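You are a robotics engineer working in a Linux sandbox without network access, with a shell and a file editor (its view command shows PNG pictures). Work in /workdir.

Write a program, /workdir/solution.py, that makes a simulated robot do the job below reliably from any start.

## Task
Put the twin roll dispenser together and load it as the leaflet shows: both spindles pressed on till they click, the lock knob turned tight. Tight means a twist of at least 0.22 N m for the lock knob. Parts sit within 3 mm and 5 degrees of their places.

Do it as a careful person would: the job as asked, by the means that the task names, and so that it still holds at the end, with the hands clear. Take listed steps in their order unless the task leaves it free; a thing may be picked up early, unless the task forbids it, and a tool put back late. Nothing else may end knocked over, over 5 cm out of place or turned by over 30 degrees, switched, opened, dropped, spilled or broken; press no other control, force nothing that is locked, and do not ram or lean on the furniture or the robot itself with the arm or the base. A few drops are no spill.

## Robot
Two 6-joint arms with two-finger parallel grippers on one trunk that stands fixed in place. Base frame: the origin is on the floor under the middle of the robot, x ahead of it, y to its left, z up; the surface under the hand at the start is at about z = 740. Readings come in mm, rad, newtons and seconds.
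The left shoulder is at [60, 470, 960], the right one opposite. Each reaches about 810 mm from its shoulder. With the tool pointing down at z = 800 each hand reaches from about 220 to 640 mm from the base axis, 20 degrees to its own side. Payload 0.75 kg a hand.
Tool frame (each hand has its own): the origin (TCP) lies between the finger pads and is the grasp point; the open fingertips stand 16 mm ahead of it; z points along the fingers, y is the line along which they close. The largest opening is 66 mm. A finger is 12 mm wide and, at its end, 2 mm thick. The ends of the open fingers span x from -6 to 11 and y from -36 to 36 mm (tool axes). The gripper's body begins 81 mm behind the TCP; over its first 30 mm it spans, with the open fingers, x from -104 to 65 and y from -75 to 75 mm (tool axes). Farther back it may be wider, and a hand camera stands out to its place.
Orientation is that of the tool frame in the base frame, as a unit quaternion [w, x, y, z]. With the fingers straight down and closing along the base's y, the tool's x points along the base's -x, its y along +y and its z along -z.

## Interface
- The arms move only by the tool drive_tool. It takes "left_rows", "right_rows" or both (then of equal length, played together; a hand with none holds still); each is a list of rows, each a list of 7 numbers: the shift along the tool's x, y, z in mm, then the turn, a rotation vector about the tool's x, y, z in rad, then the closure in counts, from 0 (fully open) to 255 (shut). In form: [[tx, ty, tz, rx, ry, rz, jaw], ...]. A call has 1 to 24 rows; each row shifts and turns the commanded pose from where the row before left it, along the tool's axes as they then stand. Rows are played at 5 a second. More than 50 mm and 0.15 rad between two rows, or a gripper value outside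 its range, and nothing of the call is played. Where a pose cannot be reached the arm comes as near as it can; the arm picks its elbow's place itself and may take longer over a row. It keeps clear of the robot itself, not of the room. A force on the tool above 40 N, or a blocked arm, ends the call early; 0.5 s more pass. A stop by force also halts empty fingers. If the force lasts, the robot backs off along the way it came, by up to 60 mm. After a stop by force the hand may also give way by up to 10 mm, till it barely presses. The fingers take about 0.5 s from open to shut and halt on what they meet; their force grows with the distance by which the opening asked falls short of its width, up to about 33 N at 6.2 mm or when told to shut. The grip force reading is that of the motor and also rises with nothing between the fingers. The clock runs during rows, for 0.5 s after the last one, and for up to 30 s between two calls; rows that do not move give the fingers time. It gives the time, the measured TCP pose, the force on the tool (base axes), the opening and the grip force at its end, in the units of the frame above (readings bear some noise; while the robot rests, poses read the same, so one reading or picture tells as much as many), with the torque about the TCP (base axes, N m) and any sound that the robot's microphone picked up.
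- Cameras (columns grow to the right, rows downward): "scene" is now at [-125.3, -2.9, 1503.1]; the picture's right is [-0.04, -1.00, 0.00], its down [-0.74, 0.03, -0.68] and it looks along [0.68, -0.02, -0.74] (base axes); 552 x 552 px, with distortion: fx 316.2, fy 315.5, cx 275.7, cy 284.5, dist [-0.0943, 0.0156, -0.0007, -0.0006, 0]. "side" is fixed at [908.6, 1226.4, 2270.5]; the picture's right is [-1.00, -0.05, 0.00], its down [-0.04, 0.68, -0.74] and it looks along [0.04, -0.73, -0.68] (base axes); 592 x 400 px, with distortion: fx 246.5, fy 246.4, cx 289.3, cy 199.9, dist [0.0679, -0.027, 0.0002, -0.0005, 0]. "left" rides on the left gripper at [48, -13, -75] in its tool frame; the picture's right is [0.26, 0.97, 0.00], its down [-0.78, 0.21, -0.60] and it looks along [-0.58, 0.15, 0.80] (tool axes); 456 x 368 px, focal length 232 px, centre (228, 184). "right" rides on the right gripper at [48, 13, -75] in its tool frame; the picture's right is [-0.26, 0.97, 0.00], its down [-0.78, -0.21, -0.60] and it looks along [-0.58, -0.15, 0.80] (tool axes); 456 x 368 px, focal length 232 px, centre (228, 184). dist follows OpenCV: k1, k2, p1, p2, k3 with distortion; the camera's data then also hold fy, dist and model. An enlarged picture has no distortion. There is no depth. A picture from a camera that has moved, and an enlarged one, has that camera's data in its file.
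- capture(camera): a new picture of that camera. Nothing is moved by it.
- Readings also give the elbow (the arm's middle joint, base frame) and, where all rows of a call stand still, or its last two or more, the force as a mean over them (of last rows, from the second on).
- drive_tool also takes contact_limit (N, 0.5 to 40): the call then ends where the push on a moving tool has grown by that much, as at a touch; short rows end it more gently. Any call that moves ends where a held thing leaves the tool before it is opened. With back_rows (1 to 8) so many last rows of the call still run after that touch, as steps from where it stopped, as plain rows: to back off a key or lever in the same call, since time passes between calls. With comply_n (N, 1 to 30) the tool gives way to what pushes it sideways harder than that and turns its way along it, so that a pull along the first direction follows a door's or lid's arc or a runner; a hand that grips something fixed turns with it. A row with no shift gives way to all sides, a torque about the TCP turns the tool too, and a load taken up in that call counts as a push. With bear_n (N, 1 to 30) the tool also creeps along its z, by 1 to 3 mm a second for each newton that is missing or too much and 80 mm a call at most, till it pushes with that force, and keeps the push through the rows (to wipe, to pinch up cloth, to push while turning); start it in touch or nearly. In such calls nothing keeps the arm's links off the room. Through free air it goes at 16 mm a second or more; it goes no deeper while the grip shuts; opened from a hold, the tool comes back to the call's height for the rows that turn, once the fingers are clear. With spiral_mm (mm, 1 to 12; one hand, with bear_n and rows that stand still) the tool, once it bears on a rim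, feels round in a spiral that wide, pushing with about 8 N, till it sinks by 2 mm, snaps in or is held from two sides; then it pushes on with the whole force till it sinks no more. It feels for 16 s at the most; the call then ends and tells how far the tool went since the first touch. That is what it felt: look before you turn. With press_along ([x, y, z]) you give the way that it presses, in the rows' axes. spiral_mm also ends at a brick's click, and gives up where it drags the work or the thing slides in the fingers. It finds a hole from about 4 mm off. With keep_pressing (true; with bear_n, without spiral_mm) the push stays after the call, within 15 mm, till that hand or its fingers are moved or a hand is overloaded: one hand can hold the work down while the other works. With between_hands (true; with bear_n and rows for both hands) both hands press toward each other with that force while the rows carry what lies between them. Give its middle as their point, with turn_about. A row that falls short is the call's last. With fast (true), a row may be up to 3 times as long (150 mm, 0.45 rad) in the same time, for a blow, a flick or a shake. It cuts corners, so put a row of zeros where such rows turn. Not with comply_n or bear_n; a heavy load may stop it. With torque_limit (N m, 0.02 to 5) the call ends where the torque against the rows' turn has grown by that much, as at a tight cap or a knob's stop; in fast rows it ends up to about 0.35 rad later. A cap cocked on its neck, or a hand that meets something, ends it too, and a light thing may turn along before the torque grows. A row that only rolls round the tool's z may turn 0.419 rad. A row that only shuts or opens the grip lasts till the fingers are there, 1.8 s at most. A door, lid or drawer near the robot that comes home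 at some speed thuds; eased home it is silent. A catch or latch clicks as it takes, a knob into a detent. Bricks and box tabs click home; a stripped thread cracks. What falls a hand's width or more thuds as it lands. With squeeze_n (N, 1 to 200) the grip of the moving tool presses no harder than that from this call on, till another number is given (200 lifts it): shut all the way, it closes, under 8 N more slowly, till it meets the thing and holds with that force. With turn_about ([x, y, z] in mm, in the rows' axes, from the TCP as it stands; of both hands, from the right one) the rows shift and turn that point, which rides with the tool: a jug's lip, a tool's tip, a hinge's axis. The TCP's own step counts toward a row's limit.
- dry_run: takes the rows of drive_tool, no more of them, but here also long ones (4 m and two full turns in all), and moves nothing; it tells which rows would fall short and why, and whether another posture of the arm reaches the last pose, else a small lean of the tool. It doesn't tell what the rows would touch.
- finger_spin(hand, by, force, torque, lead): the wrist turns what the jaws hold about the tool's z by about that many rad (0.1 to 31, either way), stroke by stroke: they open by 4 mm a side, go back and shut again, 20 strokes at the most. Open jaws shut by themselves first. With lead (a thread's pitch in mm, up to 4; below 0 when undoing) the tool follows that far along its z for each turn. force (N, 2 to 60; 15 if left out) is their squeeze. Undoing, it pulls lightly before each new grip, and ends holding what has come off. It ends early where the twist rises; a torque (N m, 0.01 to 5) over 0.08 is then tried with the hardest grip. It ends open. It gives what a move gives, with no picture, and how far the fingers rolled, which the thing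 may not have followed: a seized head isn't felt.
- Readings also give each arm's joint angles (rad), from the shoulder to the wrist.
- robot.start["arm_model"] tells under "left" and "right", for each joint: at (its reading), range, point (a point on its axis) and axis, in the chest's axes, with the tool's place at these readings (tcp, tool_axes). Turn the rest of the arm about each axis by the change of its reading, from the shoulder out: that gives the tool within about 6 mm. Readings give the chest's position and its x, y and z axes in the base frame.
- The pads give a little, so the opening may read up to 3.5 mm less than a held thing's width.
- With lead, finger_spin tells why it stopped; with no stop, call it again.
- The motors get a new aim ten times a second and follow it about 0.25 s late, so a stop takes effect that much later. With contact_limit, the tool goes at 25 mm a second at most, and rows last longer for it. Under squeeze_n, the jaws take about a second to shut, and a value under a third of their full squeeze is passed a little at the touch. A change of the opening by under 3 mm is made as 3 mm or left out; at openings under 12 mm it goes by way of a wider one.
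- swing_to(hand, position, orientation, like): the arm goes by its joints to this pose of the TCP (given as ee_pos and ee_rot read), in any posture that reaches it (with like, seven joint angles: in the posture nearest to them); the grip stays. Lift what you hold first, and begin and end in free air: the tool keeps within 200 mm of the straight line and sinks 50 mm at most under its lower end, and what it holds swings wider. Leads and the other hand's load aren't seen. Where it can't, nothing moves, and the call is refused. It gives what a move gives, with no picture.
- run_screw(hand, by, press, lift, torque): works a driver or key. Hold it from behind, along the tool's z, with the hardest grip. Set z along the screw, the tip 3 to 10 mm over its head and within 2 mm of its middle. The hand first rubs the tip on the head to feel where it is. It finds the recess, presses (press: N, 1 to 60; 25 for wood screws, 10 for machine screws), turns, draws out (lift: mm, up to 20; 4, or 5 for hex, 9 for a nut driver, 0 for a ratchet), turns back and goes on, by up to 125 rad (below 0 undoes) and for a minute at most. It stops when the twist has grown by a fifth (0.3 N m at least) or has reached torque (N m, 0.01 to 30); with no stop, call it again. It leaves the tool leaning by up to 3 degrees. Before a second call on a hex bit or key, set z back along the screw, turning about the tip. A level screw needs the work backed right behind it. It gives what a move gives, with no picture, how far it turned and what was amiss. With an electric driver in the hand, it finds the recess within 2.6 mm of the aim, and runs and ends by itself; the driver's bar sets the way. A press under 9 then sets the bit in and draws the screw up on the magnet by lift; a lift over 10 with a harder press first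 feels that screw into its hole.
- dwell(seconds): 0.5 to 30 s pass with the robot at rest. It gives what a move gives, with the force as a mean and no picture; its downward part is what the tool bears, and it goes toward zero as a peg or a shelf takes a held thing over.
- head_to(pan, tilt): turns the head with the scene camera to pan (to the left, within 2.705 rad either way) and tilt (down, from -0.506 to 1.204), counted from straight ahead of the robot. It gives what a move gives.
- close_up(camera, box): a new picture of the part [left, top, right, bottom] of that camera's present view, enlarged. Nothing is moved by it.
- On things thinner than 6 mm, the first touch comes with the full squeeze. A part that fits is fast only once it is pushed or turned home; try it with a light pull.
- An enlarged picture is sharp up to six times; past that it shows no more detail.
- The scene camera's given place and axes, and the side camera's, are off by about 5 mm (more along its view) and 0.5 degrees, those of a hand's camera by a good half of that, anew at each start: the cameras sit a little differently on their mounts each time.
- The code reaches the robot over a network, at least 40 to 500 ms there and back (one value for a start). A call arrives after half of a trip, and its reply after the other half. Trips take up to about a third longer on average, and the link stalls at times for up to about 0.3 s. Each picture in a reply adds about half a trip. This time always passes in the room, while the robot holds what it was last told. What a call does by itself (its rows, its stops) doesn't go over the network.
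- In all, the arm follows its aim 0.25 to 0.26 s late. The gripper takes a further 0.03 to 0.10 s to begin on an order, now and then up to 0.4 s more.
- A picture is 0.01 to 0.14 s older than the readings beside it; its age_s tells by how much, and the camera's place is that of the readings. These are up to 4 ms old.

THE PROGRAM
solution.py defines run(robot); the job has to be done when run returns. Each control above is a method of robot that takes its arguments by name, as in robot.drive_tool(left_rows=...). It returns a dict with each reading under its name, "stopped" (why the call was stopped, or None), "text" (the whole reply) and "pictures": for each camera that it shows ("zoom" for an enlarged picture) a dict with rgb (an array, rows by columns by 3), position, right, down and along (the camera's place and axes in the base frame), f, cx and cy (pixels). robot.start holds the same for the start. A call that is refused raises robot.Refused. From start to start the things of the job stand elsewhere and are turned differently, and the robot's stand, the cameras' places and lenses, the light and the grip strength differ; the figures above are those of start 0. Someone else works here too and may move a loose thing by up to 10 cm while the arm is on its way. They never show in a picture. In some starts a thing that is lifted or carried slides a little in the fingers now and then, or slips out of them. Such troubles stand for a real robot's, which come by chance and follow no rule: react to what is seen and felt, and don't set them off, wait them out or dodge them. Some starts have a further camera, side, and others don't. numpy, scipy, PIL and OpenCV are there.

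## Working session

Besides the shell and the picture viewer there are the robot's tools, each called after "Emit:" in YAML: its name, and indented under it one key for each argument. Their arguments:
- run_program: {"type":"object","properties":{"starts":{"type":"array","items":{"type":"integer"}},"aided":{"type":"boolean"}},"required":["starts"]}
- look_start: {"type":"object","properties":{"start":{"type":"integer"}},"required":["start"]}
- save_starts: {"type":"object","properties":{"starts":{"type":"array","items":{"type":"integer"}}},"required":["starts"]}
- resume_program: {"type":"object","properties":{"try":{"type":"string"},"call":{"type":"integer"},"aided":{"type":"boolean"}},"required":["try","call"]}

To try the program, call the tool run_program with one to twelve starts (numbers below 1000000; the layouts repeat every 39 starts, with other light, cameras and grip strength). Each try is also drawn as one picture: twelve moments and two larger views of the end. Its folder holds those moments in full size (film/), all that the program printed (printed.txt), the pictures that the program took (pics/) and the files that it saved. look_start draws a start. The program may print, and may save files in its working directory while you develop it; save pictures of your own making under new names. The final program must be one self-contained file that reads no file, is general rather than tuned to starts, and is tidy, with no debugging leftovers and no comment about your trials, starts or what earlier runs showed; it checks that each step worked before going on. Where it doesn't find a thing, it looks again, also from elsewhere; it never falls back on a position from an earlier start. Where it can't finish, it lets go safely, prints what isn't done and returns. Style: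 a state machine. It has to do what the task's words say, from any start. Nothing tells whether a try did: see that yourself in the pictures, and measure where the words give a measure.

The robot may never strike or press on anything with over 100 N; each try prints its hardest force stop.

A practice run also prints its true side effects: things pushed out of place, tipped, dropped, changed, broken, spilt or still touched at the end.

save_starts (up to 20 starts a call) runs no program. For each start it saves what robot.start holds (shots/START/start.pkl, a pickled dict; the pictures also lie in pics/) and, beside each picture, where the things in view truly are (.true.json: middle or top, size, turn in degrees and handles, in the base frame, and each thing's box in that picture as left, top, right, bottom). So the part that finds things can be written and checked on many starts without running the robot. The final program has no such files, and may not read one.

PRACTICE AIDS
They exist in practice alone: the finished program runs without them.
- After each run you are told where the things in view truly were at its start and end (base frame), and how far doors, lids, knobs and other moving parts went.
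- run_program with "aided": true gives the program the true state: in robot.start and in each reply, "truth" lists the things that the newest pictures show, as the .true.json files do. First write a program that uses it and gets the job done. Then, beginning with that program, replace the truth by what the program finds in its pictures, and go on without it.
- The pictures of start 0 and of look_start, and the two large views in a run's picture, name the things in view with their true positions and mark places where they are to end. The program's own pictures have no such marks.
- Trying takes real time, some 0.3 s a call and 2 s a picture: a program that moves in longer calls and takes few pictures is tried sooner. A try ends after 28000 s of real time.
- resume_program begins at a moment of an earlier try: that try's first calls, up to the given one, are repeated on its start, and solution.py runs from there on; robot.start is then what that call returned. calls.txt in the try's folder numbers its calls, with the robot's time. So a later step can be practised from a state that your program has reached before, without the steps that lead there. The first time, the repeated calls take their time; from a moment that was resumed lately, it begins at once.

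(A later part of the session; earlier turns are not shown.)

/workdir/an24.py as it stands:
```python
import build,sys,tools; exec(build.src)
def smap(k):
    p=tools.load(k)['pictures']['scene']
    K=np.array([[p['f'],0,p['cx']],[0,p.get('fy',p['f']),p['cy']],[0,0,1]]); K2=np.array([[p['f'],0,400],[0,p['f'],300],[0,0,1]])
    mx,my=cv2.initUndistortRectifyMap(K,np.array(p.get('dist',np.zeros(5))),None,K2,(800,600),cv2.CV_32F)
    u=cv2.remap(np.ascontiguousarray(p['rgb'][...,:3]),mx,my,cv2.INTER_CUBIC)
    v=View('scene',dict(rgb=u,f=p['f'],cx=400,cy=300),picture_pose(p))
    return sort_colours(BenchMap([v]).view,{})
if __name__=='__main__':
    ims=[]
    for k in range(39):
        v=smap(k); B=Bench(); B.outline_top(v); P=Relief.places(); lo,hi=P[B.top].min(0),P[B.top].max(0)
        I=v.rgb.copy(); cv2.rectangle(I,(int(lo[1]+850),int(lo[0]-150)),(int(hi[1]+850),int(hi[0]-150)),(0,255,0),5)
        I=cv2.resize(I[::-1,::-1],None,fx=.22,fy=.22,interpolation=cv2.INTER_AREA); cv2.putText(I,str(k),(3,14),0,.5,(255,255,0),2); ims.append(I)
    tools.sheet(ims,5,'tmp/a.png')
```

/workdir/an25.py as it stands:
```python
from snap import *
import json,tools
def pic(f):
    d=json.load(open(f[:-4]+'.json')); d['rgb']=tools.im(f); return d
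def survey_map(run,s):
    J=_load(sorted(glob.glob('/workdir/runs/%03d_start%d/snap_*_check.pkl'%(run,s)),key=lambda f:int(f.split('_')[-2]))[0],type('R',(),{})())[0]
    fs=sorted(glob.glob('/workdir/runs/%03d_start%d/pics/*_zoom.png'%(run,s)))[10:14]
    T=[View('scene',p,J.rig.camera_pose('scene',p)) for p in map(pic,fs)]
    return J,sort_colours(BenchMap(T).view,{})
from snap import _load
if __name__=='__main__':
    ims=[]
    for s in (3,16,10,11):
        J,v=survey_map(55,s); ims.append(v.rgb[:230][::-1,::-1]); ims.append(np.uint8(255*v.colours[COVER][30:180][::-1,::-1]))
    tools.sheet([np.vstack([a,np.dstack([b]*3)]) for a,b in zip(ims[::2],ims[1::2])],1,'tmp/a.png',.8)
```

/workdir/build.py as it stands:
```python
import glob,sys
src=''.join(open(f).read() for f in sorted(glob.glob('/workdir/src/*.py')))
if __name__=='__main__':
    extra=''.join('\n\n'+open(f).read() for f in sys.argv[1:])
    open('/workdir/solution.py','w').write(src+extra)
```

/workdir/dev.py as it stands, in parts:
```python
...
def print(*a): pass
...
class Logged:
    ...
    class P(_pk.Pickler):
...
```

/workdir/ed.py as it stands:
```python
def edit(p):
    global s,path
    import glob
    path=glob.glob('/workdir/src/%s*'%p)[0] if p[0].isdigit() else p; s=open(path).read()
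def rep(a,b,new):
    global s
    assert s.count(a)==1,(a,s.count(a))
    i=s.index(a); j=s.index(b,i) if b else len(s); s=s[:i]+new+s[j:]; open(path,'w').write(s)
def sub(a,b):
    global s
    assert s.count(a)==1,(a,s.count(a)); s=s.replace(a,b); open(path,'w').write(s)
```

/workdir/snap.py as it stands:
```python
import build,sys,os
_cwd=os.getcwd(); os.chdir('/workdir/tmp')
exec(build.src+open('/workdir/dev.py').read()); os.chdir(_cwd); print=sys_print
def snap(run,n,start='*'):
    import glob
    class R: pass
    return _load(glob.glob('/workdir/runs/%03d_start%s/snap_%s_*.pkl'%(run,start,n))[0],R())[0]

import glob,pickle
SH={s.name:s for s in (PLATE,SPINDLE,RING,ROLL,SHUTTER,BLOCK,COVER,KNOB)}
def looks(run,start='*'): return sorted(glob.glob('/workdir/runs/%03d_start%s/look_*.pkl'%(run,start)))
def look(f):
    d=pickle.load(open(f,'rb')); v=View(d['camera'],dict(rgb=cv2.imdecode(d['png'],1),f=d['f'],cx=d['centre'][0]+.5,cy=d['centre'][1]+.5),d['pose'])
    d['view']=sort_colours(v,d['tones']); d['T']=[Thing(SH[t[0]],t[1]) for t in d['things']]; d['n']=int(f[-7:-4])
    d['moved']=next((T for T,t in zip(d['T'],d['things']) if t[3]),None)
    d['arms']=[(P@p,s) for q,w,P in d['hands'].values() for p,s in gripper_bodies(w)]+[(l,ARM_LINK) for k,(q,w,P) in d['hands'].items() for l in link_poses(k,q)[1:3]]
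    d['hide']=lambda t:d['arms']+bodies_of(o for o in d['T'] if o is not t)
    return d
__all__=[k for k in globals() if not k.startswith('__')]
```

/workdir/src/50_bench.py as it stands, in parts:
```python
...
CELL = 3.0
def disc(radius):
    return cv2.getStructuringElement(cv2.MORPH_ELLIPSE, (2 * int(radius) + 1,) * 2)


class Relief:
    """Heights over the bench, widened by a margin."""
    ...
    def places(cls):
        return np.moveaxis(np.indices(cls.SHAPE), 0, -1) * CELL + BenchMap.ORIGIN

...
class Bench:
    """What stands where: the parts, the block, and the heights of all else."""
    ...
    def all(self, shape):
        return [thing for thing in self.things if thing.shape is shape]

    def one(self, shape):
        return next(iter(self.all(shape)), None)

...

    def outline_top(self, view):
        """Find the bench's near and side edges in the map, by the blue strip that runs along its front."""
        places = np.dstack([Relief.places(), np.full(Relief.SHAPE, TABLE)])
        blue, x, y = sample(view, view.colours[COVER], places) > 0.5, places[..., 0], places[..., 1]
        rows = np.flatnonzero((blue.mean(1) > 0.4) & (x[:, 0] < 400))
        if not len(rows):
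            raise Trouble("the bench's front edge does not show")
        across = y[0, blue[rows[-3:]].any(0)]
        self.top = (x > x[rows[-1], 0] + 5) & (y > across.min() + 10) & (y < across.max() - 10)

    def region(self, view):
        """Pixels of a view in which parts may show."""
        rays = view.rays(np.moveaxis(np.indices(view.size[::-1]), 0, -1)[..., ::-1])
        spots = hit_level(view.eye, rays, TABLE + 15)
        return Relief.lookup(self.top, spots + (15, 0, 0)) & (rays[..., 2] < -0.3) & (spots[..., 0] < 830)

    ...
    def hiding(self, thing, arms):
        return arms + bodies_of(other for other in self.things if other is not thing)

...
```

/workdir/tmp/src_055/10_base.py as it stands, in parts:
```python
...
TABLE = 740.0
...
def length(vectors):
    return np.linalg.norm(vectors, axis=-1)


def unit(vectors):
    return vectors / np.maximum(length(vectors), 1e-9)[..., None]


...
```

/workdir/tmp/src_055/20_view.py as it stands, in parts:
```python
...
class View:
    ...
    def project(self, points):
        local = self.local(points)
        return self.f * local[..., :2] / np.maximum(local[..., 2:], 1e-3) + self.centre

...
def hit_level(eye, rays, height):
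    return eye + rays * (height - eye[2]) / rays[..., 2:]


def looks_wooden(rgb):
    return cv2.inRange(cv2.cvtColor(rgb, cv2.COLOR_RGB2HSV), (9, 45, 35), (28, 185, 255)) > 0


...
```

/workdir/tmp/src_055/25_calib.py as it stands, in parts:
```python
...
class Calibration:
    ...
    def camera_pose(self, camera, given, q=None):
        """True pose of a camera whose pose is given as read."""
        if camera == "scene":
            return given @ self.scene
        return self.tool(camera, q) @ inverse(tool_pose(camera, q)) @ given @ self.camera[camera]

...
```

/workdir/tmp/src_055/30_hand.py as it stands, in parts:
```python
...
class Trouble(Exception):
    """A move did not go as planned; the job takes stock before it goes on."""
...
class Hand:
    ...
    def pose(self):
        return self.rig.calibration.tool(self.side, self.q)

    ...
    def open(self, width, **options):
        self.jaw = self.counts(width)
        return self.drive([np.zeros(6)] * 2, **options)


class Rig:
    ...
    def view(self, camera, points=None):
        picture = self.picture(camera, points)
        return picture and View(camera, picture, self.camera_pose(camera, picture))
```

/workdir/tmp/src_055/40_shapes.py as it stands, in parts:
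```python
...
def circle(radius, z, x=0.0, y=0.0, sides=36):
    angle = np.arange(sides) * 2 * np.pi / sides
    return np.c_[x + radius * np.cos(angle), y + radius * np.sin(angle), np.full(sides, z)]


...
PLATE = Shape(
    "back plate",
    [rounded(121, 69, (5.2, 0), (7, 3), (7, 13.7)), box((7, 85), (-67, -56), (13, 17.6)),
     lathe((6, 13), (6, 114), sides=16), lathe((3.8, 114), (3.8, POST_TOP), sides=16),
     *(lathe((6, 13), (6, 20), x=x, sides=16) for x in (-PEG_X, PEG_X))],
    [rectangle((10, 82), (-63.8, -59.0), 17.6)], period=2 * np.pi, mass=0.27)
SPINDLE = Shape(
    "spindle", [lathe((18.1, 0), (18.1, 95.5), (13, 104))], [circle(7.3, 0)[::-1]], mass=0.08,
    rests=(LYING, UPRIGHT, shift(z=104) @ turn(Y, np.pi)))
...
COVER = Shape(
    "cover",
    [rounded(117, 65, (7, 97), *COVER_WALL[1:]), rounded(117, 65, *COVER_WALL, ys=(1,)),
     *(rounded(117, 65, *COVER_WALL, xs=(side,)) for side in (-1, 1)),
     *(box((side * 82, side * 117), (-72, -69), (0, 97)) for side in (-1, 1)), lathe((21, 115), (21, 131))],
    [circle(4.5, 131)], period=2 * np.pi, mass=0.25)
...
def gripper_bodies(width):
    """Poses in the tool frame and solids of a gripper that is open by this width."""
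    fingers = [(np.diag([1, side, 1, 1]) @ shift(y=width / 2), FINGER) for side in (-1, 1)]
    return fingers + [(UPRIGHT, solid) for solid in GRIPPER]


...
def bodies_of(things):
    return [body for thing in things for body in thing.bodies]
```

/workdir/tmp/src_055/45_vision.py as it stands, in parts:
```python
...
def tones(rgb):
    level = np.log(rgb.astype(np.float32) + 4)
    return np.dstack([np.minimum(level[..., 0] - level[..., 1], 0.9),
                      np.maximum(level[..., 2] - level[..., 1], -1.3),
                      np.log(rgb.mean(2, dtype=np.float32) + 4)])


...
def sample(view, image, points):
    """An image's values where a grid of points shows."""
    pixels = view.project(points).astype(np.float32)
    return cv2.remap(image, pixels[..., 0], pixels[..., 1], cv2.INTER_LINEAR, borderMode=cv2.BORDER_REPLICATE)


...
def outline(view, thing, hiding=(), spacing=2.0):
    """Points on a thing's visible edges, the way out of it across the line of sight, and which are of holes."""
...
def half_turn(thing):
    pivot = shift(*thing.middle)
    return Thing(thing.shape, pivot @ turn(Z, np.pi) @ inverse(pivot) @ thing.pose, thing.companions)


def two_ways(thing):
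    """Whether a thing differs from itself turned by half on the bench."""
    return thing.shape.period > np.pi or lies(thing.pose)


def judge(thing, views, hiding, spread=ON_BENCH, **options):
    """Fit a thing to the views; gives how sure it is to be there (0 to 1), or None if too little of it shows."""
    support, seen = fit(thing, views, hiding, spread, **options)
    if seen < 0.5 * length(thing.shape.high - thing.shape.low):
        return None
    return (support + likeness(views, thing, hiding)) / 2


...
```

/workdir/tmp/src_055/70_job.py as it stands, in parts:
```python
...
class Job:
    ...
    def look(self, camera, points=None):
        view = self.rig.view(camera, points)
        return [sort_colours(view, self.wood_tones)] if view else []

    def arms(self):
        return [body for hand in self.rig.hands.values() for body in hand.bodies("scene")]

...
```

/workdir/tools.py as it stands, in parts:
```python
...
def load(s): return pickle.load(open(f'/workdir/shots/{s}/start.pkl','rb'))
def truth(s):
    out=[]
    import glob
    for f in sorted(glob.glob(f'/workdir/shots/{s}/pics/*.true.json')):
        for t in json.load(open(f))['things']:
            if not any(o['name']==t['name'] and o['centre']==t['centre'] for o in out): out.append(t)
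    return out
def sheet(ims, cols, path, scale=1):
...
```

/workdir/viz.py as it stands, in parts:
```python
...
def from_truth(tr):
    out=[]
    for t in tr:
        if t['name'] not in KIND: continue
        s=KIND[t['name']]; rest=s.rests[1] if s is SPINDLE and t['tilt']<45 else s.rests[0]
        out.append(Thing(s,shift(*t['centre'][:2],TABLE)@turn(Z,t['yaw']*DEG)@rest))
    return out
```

View /workdir/tmp/a.png

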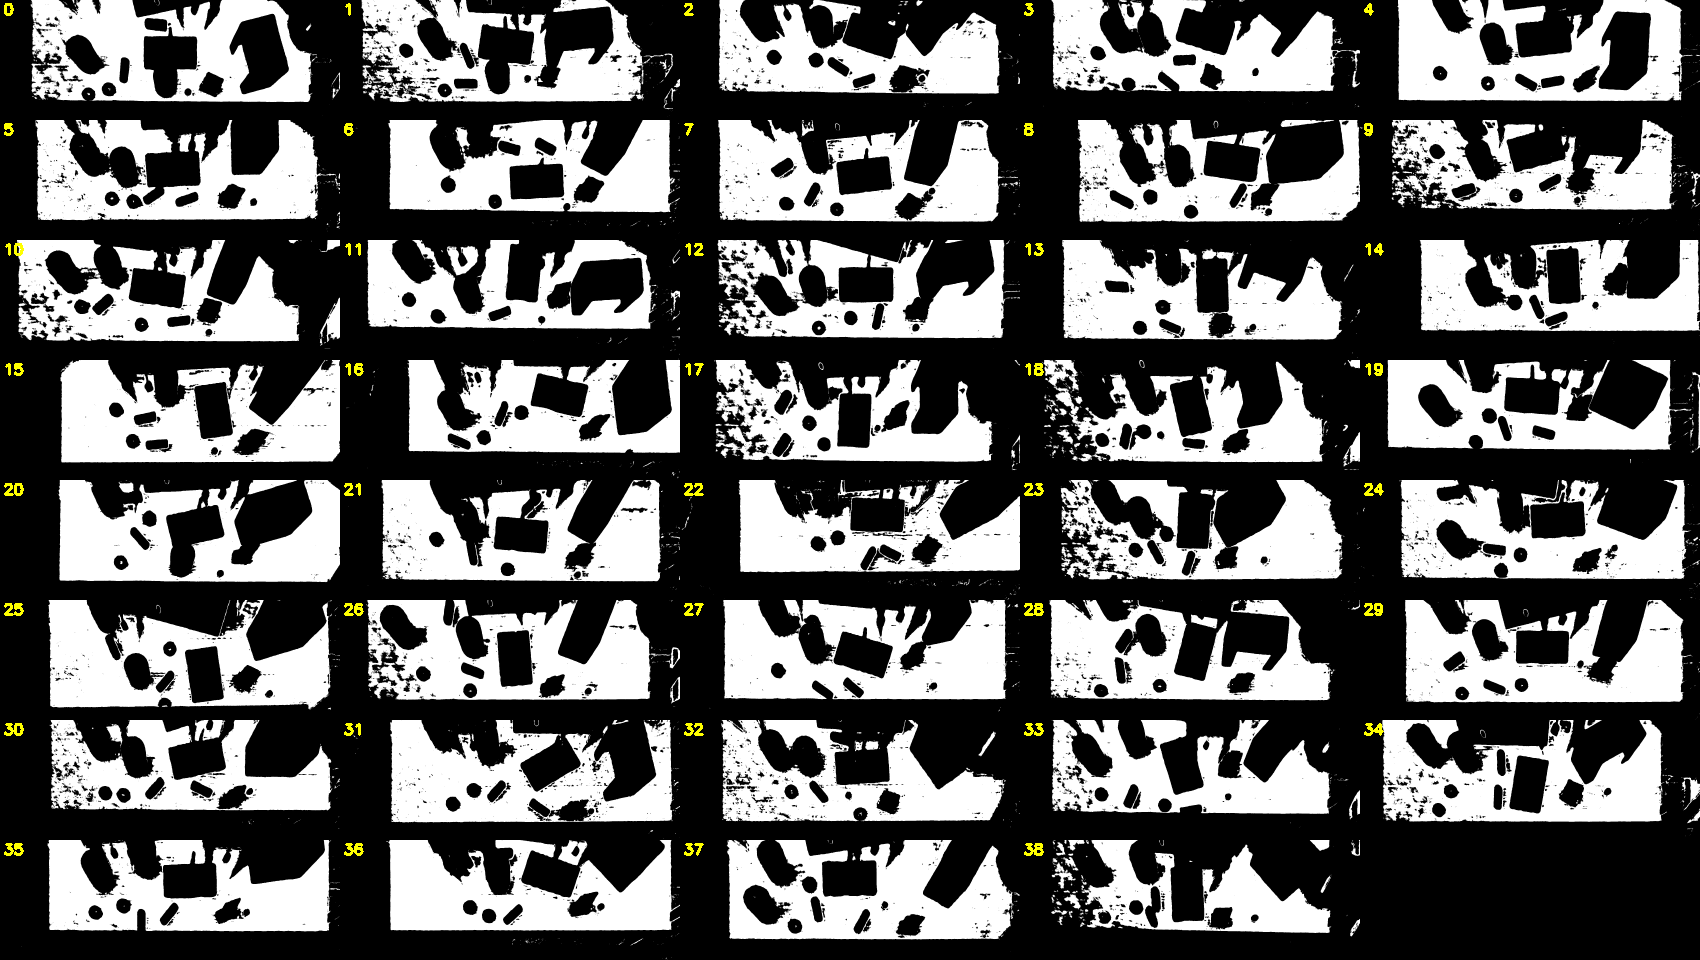

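```bash
cd /workdir; cat > e.py <<'E'
from ed import *
edit('50')
rep('    def outline_top(self, view):','    def region(self, view):','''    def outline_top(self, view):
        """Find the bench's near and side edges in the map, as those of the largest patch with the wood's hue."""
        x, y = np.moveaxis(Relief.places(), -1, 0)
        rgb = sample(view, cv2.blur(view.rgb, (5, 5)), np.dstack([x, y, np.full(x.shape, TABLE)]))
        hue, wood = cv2.cvtColor(np.float32(rgb), cv2.COLOR_RGB2HSV)[..., 0], looks_wooden(rgb) & (x < 700)
        wood &= abs(hue - np.median(hue[wood])) < 6
        _, patches = cv2.connectedComponents(cv2.morphologyEx(np.uint8(wood), cv2.MORPH_OPEN, disc(2)))
        patch = patches == np.bincount(patches[patches > 0]).argmax()
        along, across = x[patch.sum(1) > 600 / CELL], y[:, patch.sum(0) > 90 / CELL]
        self.top = (x > along.min() + 3) & (y > across.min() + 10) & (y < across.max() - 10)

''')
E
python3 e.py; python3 an24.py;  python3 - <<'E'
from an25 import *
for s in (1,3,4,9,10,11,13,14,15,16,18,19):
    J,v=survey_map(55,s); B=Bench(); B.outline_top(v); P=Relief.places(); lo,hi=P[B.top].min(0),P[B.top].max(0); print(s,lo,hi[1],hi[1]-lo[1])
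E
```

```text
1 [ 252. -643.] 731.0 1374.0
3 [ 297. -691.] 686.0 1377.0
4 [ 249. -739.] 638.0 1377.0
9 [ 306. -682.] 692.0 1374.0
10 [ 252. -643.] 734.0 1377.0
11 [ 300. -691.] 683.0 1374.0
13 [ 246. -739.] 635.0 1374.0
14 [ 300. -838.] 533.0 1371.0
15 [ 249. -838.] 536.0 1374.0
16 [ 297. -838.] 491.0 1329.0
18 [ 249. -643.] 734.0 1377.0
19 [ 303. -688.] 689.0 1377.0
```

View /workdir/tmp/a.png

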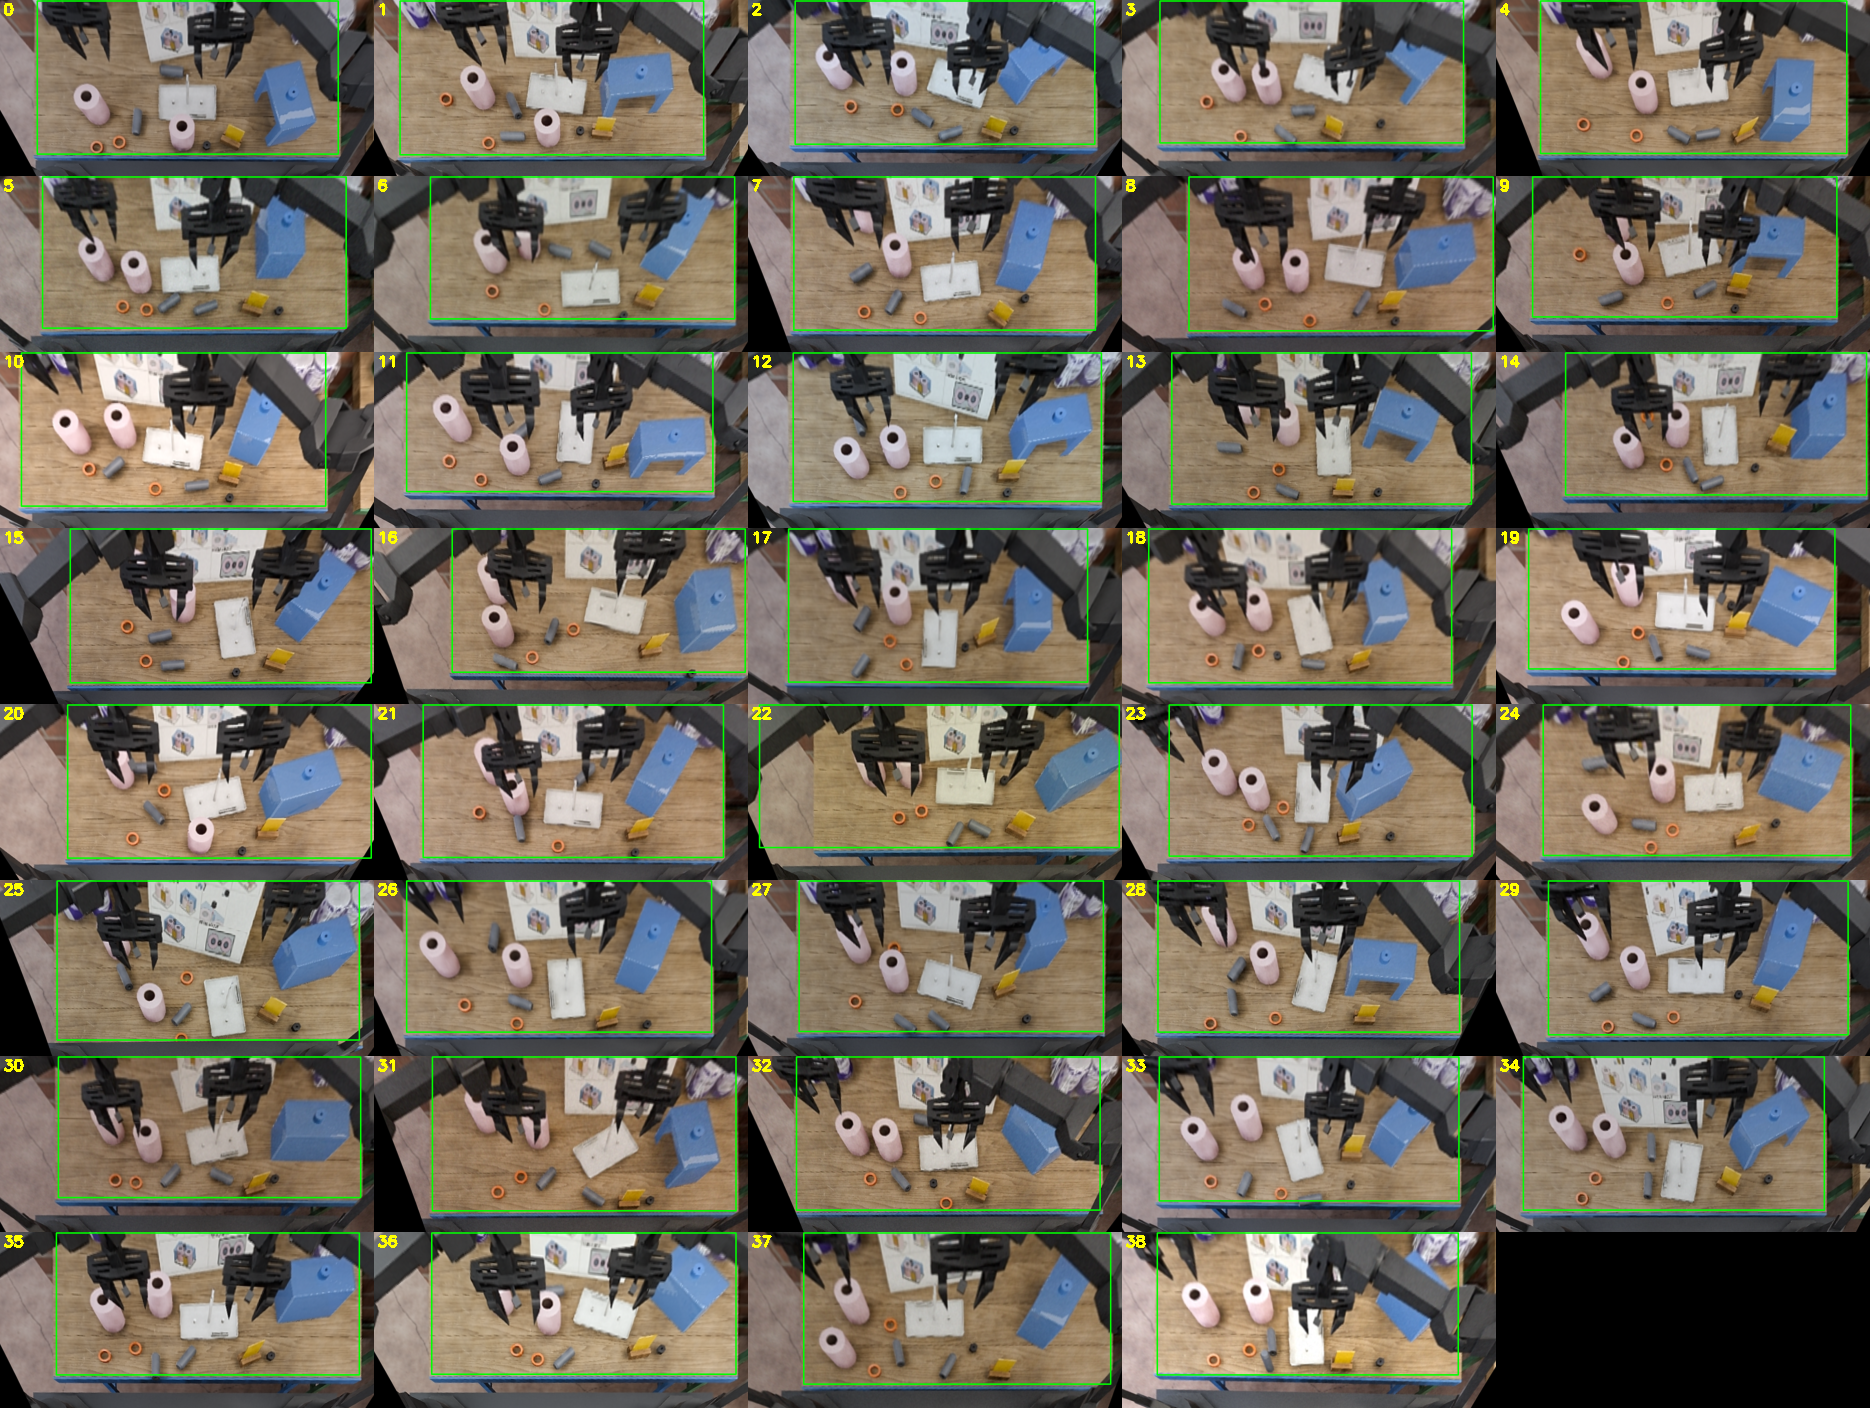

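```bash
cd /workdir; cat > e.py <<'E'
from ed import *
edit('50')
rep('    def outline_top(self, view):','        _, patches =','''    def outline_top(self, view):
        """Find the bench's near and side edges in the map, as those of the largest patch in the wood's tone.

        Glare takes red from the wood as it adds blue; the floor has more of both.
        """
        x, y = np.moveaxis(Relief.places(), -1, 0)
        rgb = sample(view, cv2.blur(view.rgb, (5, 5)), np.dstack([x, y, np.full(x.shape, TABLE)]))
        red, blue, _ = np.moveaxis(tones(rgb) - np.median(tones(rgb)[looks_wooden(rgb)], 0), -1, 0)
        wood = (abs(red + 0.4 * blue) < 0.04) & (abs(blue) < 0.16) & (x < 700)
''')
E
python3 e.py; cat > an26.py <<'E'
from an24 import *
import os
for k in sorted(map(int,os.listdir('shots'))):
    v=smap(k); B=Bench(); B.outline_top(v); P=Relief.places(); lo,hi=P[B.top].min(0),P[B.top].max(0); print('%d:%d,%d,%d'%(k,lo[0],hi[1],hi[1]-lo[1]),end='  ')
E
python3 an26.py
```

```text
0:249,683,1371  1:246,734,1383  2:291,647,1374  3:300,683,1383  4:252,650,1389  5:255,656,1377  6:300,596,1383  7:249,644,1371  8:246,548,1383  9:309,686,1383  10:249,752,1380  11:315,707,1395  12:267,653,1407  13:258,626,1365  14:300,536,1365  15:246,533,1371  16:294,500,1338  17:249,668,1359  18:246,728,1374  19:309,707,1395  20:252,545,672  21:252,629,1362  22:297,542,1380  23:258,638,1380  24:261,638,1395  25:222,590,1374  26:258,701,1386  27:261,620,1383  28:258,689,1374  29:246,611,1359  30:306,587,1374  31:246,584,1377  32:252,629,1377  33:291,683,1362  34:246,728,1371  35:300,596,1377  36:303,683,1476  37:258,596,1392  38:300,689,1365  
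```

Emit:
save_starts:
  starts: [1014,1015,1016,1017,1018,1019,1020,1021,1022,1023,1024,1025,1026,1027,1028,1029,1030,1031,1032,1033]

```text
shots/1014: start.pkl, pics/000_scene.true.json, pics/000_right.true.json, pics/000_left.true.json, pics/000_side.true.json
shots/1015: start.pkl, pics/000_scene.true.json, pics/000_right.true.json, pics/000_left.true.json, pics/000_side.true.json
shots/1016: start.pkl, pics/000_scene.true.json, pics/000_right.true.json, pics/000_left.true.json, pics/000_side.true.json
shots/1017: start.pkl, pics/000_scene.true.json, pics/000_right.true.json, pics/000_left.true.json, pics/000_side.true.json
shots/1018: start.pkl, pics/000_scene.true.json, pics/000_right.true.json, pics/000_left.true.json, pics/000_side.true.json
shots/1019: start.pkl, pics/000_scene.true.json, pics/000_right.true.json, pics/000_left.true.json, pics/000_side.true.json
shots/1020: start.pkl, pics/000_scene.true.json, pics/000_right.true.json, pics/000_left.true.json, pics/000_side.true.json
shots/1021: start.pkl, pics/000_scene.true.json, pics/000_right.true.json, pics/000_left.true.json, pics/000_side.true.json
shots/1022: start.pkl, pics/000_scene.true.json, pics/000_right.true.json, pics/000_left.true.json, pics/000_side.true.json
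shots/1023: start.pkl, pics/000_scene.true.json, pics/000_right.true.json, pics/000_left.true.json, pics/000_side.true.json
shots/1024: start.pkl, pics/000_scene.true.json, pics/000_right.true.json, pics/000_left.true.json, pics/000_side.true.json
shots/1025: start.pkl, pics/000_scene.true.json, pics/000_right.true.json, pics/000_left.true.json, pics/000_side.true.json
shots/1026: start.pkl, pics/000_scene.true.json, pics/000_right.true.json, pics/000_left.true.json, pics/000_side.true.json
shots/1027: start.pkl, pics/000_scene.true.json, pics/000_right.true.json, pics/000_left.true.json, pics/000_side.true.json
shots/1028: start.pkl, pics/000_scene.true.json, pics/000_right.true.json, pics/000_left.true.json, pics/000_side.true.json
shots/1029: start.pkl, pics/000_scene.true.json, pics/000_right.true.json, pics/000_left.true.json, pics/000_side.true.json
shots/1030: start.pkl, pics/000_scene.true.json, pics/000_right.true.json, pics/000_left.true.json, pics/000_side.true.json
shots/1031: start.pkl, pics/000_scene.true.json, pics/000_right.true.json, pics/000_left.true.json, pics/000_side.true.json
shots/1032: start.pkl, pics/000_scene.true.json, pics/000_right.true.json, pics/000_left.true.json, pics/000_side.true.json
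shots/1033: start.pkl, pics/000_scene.true.json, pics/000_right.true.json, pics/000_left.true.json, pics/000_side.true.json
```

```bash
cd /workdir; python3 - <<'E'
from an25 import *
for s in (1,3,4,9,10,11,13,14,15,16,18,19):
    J,v=survey_map(55,s); B=Bench(); B.outline_top(v); P=Relief.places(); lo,hi=P[B.top].min(0),P[B.top].max(0)
    S=J.rig.camera_pose('scene'); p=np.vstack([hit_level(S[:3,3],x[4]@S[:3,:3].T,TABLE) for x in J.rig.calibration.sightings])
    print(s,lo,hi[1],'grain',p.min(0)[:2].round(),p.max(0)[1].round())
E
python3 - <<'E'
from an24 import *
for k in (36,22,16,38,18,10):
    v=smap(k); t=tones(cv2.blur(v.rgb,(5,5))); t=t-np.median(t[looks_wooden(v.rgb)],0)
    print(k)
    for c in (0,1,2): print('  ',np.median(t[170:400,1250:1700,c].reshape(230,-1,25),(0,2)).round(2))
E
```

```text
1 [ 252. -640.] 734.0 grain [ 267. -667.] 746.0
3 [ 297. -691.] 686.0 grain [ 316. -700.] 703.0
4 [ 249. -739.] 638.0 grain [ 262. -755.] 628.0
9 [ 306. -682.] 692.0 grain [ 318. -709.] 680.0
10 [ 252. -640.] 734.0 grain [ 266. -784.] 726.0
11 [ 300. -691.] 686.0 grain [ 312. -685.] 667.0
13 [ 246. -739.] 635.0 grain [ 267. -759.] 621.0
14 [ 300. -838.] 533.0 grain [ 313. -816.] 525.0
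15 [ 252. -838.] 536.0 grain [ 263. -815.] 533.0
16 [ 297. -838.] 491.0 grain [ 311. -839.] 515.0
18 [ 249. -640.] 734.0 grain [ 260. -813.] 726.0
19 [ 303. -685.] 689.0 grain [ 314. -686.] 682.0
36
   [-0.02 -0.01 -0.02 -0.02 -0.02 -0.02 -0.02 -0.02 -0.04 -0.04 -0.04 -0.04
 -0.05 -0.05 -0.05 -0.04 -0.04 -0.05]
   [0.01 0.   0.01 0.   0.01 0.01 0.01 0.02 0.16 0.16 0.16 0.16 0.16 0.16
 0.16 0.16 0.16 0.16]
   [0.04 0.02 0.03 0.03 0.05 0.04 0.04 0.05 0.05 0.04 0.05 0.06 0.08 0.09
 0.09 0.08 0.07 0.06]
22
   [-0.01 -0.01 -0.01 -0.01 -0.01 -0.01 -0.03 -0.03 -0.03 -0.04 -0.05 -0.05
 -0.04 -0.05 -0.04 -0.04 -0.04 -0.13]
   [-0.   -0.    0.   -0.    0.    0.01  0.17  0.18  0.18  0.18  0.18  0.18
  0.18  0.18  0.18  0.18  0.18  0.21]
   [ 0.04  0.04  0.07  0.05  0.05  0.06  0.05  0.05  0.07  0.09  0.12  0.12
  0.12  0.13  0.11  0.11  0.07 -1.39]
16
   [-0.01 -0.01 -0.01 -0.01 -0.02 -0.02 -0.03 -0.03 -0.03 -0.04 -0.04 -0.04
 -0.04 -0.04 -0.04 -0.11 -0.18 -0.18]
   [0.01 0.01 0.01 0.01 0.15 0.16 0.16 0.16 0.16 0.16 0.17 0.17 0.17 0.17
 0.17 0.22 0.24 0.24]
   [ 0.05  0.04  0.04  0.04  0.06  0.06  0.07  0.07  0.09  0.11  0.13  0.13
  0.13  0.11  0.1  -1.61 -3.51 -3.51]
38
   [ 0.02  0.02 -0.01 -0.03 -0.03 -0.03 -0.04 -0.04 -0.04 -0.04 -0.04 -0.04
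 -0.07 -0.07 -0.07 -0.07 -0.07 -0.08]
   [-0.    0.02  0.05  0.06  0.06  0.06  0.07  0.07  0.07  0.06  0.07  0.07
  0.23  0.24  0.24  0.24  0.24  0.24]
   [0.02 0.07 0.13 0.14 0.1  0.11 0.12 0.12 0.15 0.14 0.14 0.16 0.19 0.19
 0.2  0.2  0.22 0.22]
18
   [ 0.02  0.02  0.   -0.02 -0.02 -0.02 -0.02 -0.03 -0.02 -0.03 -0.03 -0.03
 -0.03 -0.04 -0.06 -0.07 -0.06 -0.06]
   [0.03 0.01 0.02 0.05 0.05 0.05 0.05 0.05 0.05 0.05 0.06 0.05 0.06 0.12
 0.21 0.21 0.21 0.21]
   [0.05 0.05 0.09 0.1  0.11 0.11 0.08 0.09 0.09 0.1  0.13 0.12 0.12 0.17
 0.2  0.22 0.2  0.2 ]
10
   [ 0.04  0.08  0.02 -0.01 -0.03 -0.03 -0.03 -0.03 -0.03 -0.03 -0.03 -0.03
 -0.03 -0.04 -0.05 -0.07 -0.07 -0.07]
   [-0.05 -0.03  0.01  0.03  0.04  0.04  0.04  0.04  0.04  0.04  0.04  0.05
  0.04  0.04  0.12  0.22  0.22  0.21]
   [-0.03 -0.    0.05  0.08  0.11  0.1   0.09  0.07  0.08  0.09  0.1   0.11
  0.11  0.11  0.14  0.19  0.18  0.17]
```

```bash
cd /workdir; cat > e.py <<'E'
from ed import *
edit('50')
rep('    def outline_top(self, view):','    def region(self, view):','''    def outline_top(self, view):
        """Find the bench's near and side edges in the map, around the large patches that have just the wood's tone."""
        x, y = np.moveaxis(Relief.places(), -1, 0)
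        rgb = sample(view, cv2.blur(view.rgb, (5, 5)), np.dstack([x, y, np.full(x.shape, TABLE)]))
        wood = (abs(tones(rgb) - np.median(tones(rgb)[looks_wooden(rgb)], 0)) < (0.07, 0.105, 0.7)).all(2) & (x < 700)
        _, patches = cv2.connectedComponents(cv2.morphologyEx(np.uint8(wood), cv2.MORPH_OPEN, disc(1)))
        wood = (patches > 0) & (np.bincount(patches.ravel())[patches] * CELL ** 2 > 70000)
        along, across = x[wood.sum(1) * CELL > 500], y[:, wood.sum(0) * CELL > 90]
        if not along.size:
            raise Trouble("the bench does not show")
        self.top = (x > along.min() + 3) & (y > across.min() + 10) & (y < across.max() - 10)

''')
E
python3 e.py; python3 an26.py
```

```text
0:249,680,1368  1:246,728,1377  2:291,641,1371  3:300,677,1380  4:252,647,1389  5:258,653,1377  6:300,590,1377  7:249,641,1368  8:249,542,1377  9:309,680,1374  10:249,749,1377  11:315,701,1392  12:267,647,1404  13:261,620,1359  14:303,533,1362  15:246,530,1368  16:294,494,1332  17:249,662,1353  18:246,722,1368  19:309,701,1389  20:249,542,1380  21:252,626,1362  22:297,539,1377  23:261,632,1377  24:264,632,1392  25:222,590,1374  26:258,698,1383  27:261,617,1380  28:258,686,1371  29:246,608,1359  30:306,581,1368  31:246,581,1377  32:252,626,1374  33:291,677,1356  34:249,725,1368  35:300,593,1374  36:306,587,1380  37:261,593,1389  38:300,683,1362  1014:252,683,1368  1015:255,740,1401  1016:306,644,1380  1017:294,683,1362  1018:240,629,1371  1019:258,632,1377  1020:300,584,1377  1021:255,620,1362  1022:258,542,1374  1023:309,692,1374  1024:240,752,1386  1025:303,680,1383  1026:255,626,1359  1027:255,647,1383  1028:294,539,1365  1029:249,533,1371  1030:309,491,1329  1031:255,683,1371  1032:255,731,1368  1033:297,668,1356  
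```

```bash
cd /workdir; cat viz.py | head -40; cat > an27.py <<'E'
from an25 import *
def marks(views, thing, hiding):
    out = []
    for view in views:
        points, outward, holes = outline(view, thing, hiding)
        if len(points):
            pairs = points[:, None] + outward[:, None] * np.array([[-1.7], [2.2]])
            own = sample(view, view.colours[thing.shape], pairs)
            level = np.log(sample(view, view.rgb, pairs).mean(2) + 10)
            out += [(own[:, 0] - own[:, 1])[~holes], np.clip(4 * (level[:, 0] - level[:, 1]), 0, 1)[holes]]
    return np.concatenate(out) if out else np.zeros(0)
def ev(views,t,hiding):
    return 2*((marks(views,t,hiding)-.35).sum()-(marks(views,half_turn(t),hiding)-.35).sum())
if __name__=='__main__':
  for run in (54,55):
    for d in sorted(glob.glob('/workdir/runs/%03d_start*'%run)):
        s=int(d.split('start')[-1])
        try: J,v=survey_map(run,s)
        except Exception as e: continue
        B=J.bench; o=''
        T=from_truth(tools.truth(s))
        for t in B.things:
            if t.shape in (COVER,PLATE,SPINDLE):
                u=min((x for x in T if x.shape is t.shape),key=lambda x:length(x.middle-t.middle))
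                ax=2 if t.shape is SPINDLE else 0
                ok=t.pose[:3,ax]@u.pose[:3,ax]>0
                o+=' %s%s %.0f'%(t.shape.name[:2],'' if ok else '(WRONG)',ev([v],t,B.hiding(t,J.arms())))+(' [%.2f]'%(unit((v.eye-t.middle)[:2])@-t.pose[:2,1]) if t.shape is COVER else '')
        print(run,s,o)
E
python3 an27.py
```

```text
def overlay(view,things,hiding=(),k=2,crop=None,reach=2):
    I=cv2.resize(view.rgb,None,fx=k,fy=k,interpolation=cv2.INTER_CUBIC); U=[]
    for t in things:
        hid=list(hiding)+[b for o in things if o is not t for b in o.bodies]
        p,n,h=outline(view,t,hid)
        if len(p)<5: continue
        off,cl,_=find_edges(view,t.shape,p,n,h,reach)
        for u,c in zip((view.project(p+n*off[:,None])+.5)*k,cl):
            if c>.3: I[int(np.clip(u[1],0,len(I)-1)),int(np.clip(u[0],0,I.shape[1]-1))]=(0,255,0)
        u=(view.project(p)+.5)*k; U.append(u)
        for a in u.astype(int): I[a[1],a[0]]=(255,0,0)
    if crop and U:
        U=np.vstack(U); a=np.maximum(U.min(0)-crop,0).astype(int); b=(U.max(0)+crop).astype(int); I=I[a[1]:b[1],a[0]:b[0]]
    return I
def arm_bodies(C,side,q,w):
    T=C.tool(side,q); return [(T@p,s) for p,s in gripper_bodies(w)]
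KIND={'back plate':PLATE,'dispenser cover':COVER,'shutter':SHUTTER,'brake ring':RING,'pink toilet roll':ROLL,'lock knob':KNOB,'roll spindle':SPINDLE,'slotted block':BLOCK}
def from_truth(tr):
    out=[]
    for t in tr:
        if t['name'] not in KIND: continue
        s=KIND[t['name']]; rest=s.rests[1] if s is SPINDLE and t['tilt']<45 else s.rests[0]
        out.append(Thing(s,shift(*t['centre'][:2],TABLE)@turn(Z,t['yaw']*DEG)@rest))
    return out
54 0  co 352 [0.78] ba 140 sp 24 sp 69
54 1  co 282 [0.89] ba 144 sp 13 sp 73
54 10  co -44 [-0.05] ba 133 sp 22 sp 20
54 11  co 353 [0.75] ba 157 sp -3 sp 17
54 13  co 375 [0.98] ba 157 sp 43 sp 32
54 2  co 227 [0.35] ba 128 sp 72 sp 30
54 3  co 292 [0.97] ba 140 sp 41 sp 17
54 4  co 420 [0.55] ba 157 sp 30 sp 39
54 5  co -36 [-0.48] ba 137 sp 29 sp 31
54 6  co 285 [0.10] ba 143 sp 19 sp 14
54 7  co -119 [-0.25] ba 140 sp 74 sp 25
54 9  co 295 [0.92] ba 155 sp 19 sp 59
55 1  co 311 [0.86] ba 144 sp 15 sp 73
55 10  co -46 [-0.05] ba 134 sp 27 sp 21
55 11  co 357 [0.75] ba 157 sp -4 sp 17
55 13  co 358 [0.98] ba 156 sp 46 sp 31
55 14  co -17 [-0.61] ba 151 sp 52 sp 39
55 15  co(WRONG) 3 [0.00] ba 157 sp 18 sp 22
55 16  co 95 [-0.76] ba 157 sp 47 sp 68
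55 18  co 418 [0.57] ba 157 sp 17 sp 56
55 19  co 145 [-0.99] ba 132 sp 67 sp 15
55 3  co 294 [0.97] ba 139 sp 44 sp 18
55 4  co 417 [0.55] ba 157 sp 33 sp 39
55 9  co 296 [0.92] ba 154 sp 20 sp 55
```

```bash
cd /workdir; cat > an28.py <<'E'
from an27 import *
ims=[]
for run,s in ((54,7),(54,5),(55,15),(54,6)):
    J,v=survey_map(run,s); t=J.bench.one(COVER)
    for u in (t,half_turn(t)):
        p,n,h=outline(v,u,J.bench.hiding(t,J.arms())); I=v.rgb.copy()
        pairs = p[:, None] + n[:, None] * np.array([[-1.7], [2.2]]); own = sample(v, v.colours[COVER], pairs); m=own[:,0]-own[:,1]
        for a,b in zip(v.project(p).astype(int),m): cv2.circle(I,tuple(map(int,a)),1,(0,255,0) if b>.5 else (255,0,0),-1)
        c=v.project(t.middle).astype(int); I=np.pad(I,((250,250),(250,250),(0,0)))[c[1]+20:c[1]+480,c[0]+20:c[0]+480]; ims.append(I[::-1,::-1])
tools.sheet(ims,4,'tmp/a.png',.85)
E
python3 an28.py
```

```text
(no output)
```

View /workdir/tmp/a.png

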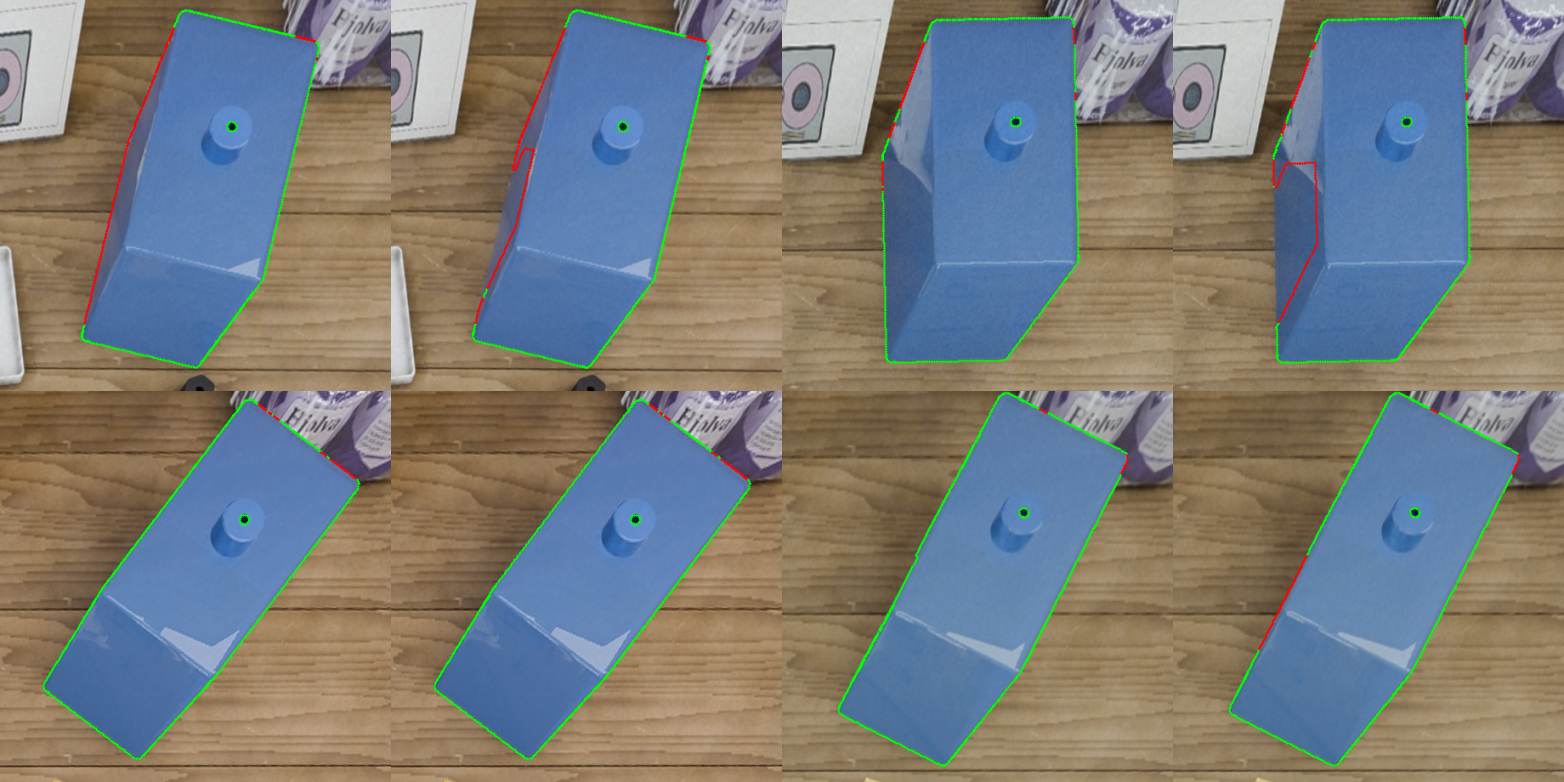

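```bash
cd /workdir; cat > an28.py <<'E'
from an27 import *
R={}
for run in (54,55):
  for f in looks(run):
    d=pickle.load(open(f,'rb'))
    if d['state']!='approach' or not any(t[3] and t[0] in('spindle','back plate','cover') for t in d['things']): continue
    d=look(f); t=d['moved']; side=d['camera']; P=d['hands'][side]
    hid=[(P[2]@p,s) for p,s in gripper_bodies(P[1])][:2]+bodies_of(o for o in d['T'] if o is not t)
    if not two_ways(t): continue
    a=judge(t,[d['view']],hid); u=half_turn(t); e=ev([d['view']],t,hid); b=judge(u,[d['view']],hid)
    R.setdefault(t.shape.name,[]).append((round((a or 0)-(b or 0),2),round(a or 0,2),round(e),f.split('/')[-2][1:]+':%d'%d['n']))
for k,v in R.items(): print(k,len(v),sorted(v)[:14],np.median([x[0] for x in v]))
E
python3 an28.py
```

```text
back plate 112 [(-0.04, 0.36, -10, '55_start3:308'), (0, 0, 0, '55_start11:112'), (0, 0, 0, '55_start11:126'), (0, 0, 0, '55_start11:140'), (0, 0, 0, '55_start11:154'), (0, 0, 0, '55_start11:168'), (0, 0, 0, '55_start11:182'), (0, 0, 0, '55_start11:84'), (0, 0, 0, '55_start11:98'), (0, 0, 0, '55_start13:62'), (0, 0, 0, '55_start13:76'), (0, 0, 0, '55_start13:90'), (0, 0, 0, '55_start14:128'), (0, 0, 0, '55_start19:113')] 0.0
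spindle 66 [(-0.02, 0.61, -3, '54_start0:199'), (-0.0, 0.1, 4, '55_start13:172'), (-0.0, 0.47, -2, '55_start18:133'), (-0.0, 0.63, 5, '55_start10:144'), (0.0, 0.68, 8, '55_start19:87'), (0.0, 0.7, 0, '55_start19:230'), (-0.0, 0.71, 5, '55_start15:147'), (-0.0, 0.85, 13, '54_start5:188'), (0.01, 0.4, 0, '55_start15:134'), (0.01, 0.84, 44, '55_start16:97'), (0.01, 0.87, 43, '54_start6:114'), (0.01, 0.88, 82, '54_start6:177'), (0.01, 0.89, 14, '55_start14:168'), (0.03, 0.67, 5, '54_start4:177')] 0.1
cover 15 [(-0.03, 0.83, 45, '55_start15:520'), (-0.03, 0.87, 60, '55_start14:525'), (-0.02, 0.77, 12, '54_start7:529'), (-0.02, 0.87, -56, '55_start1:461'), (-0.02, 0.94, -8, '55_start4:498'), (-0.02, 0.94, 39, '55_start18:490'), (-0.01, 0.75, 26, '55_start10:451'), (-0.01, 0.91, 53, '54_start6:536'), (-0.0, 0.75, 34, '54_start2:492'), (0.0, 1.0, -109, '55_start19:495'), (0.02, 0.86, 91, '54_start2:456'), (0.02, 0.93, -32, '54_start5:494'), (0.02, 0.96, 89, '54_start0:466'), (0.03, 0.95, 91, '55_start13:509')] -0.01
```

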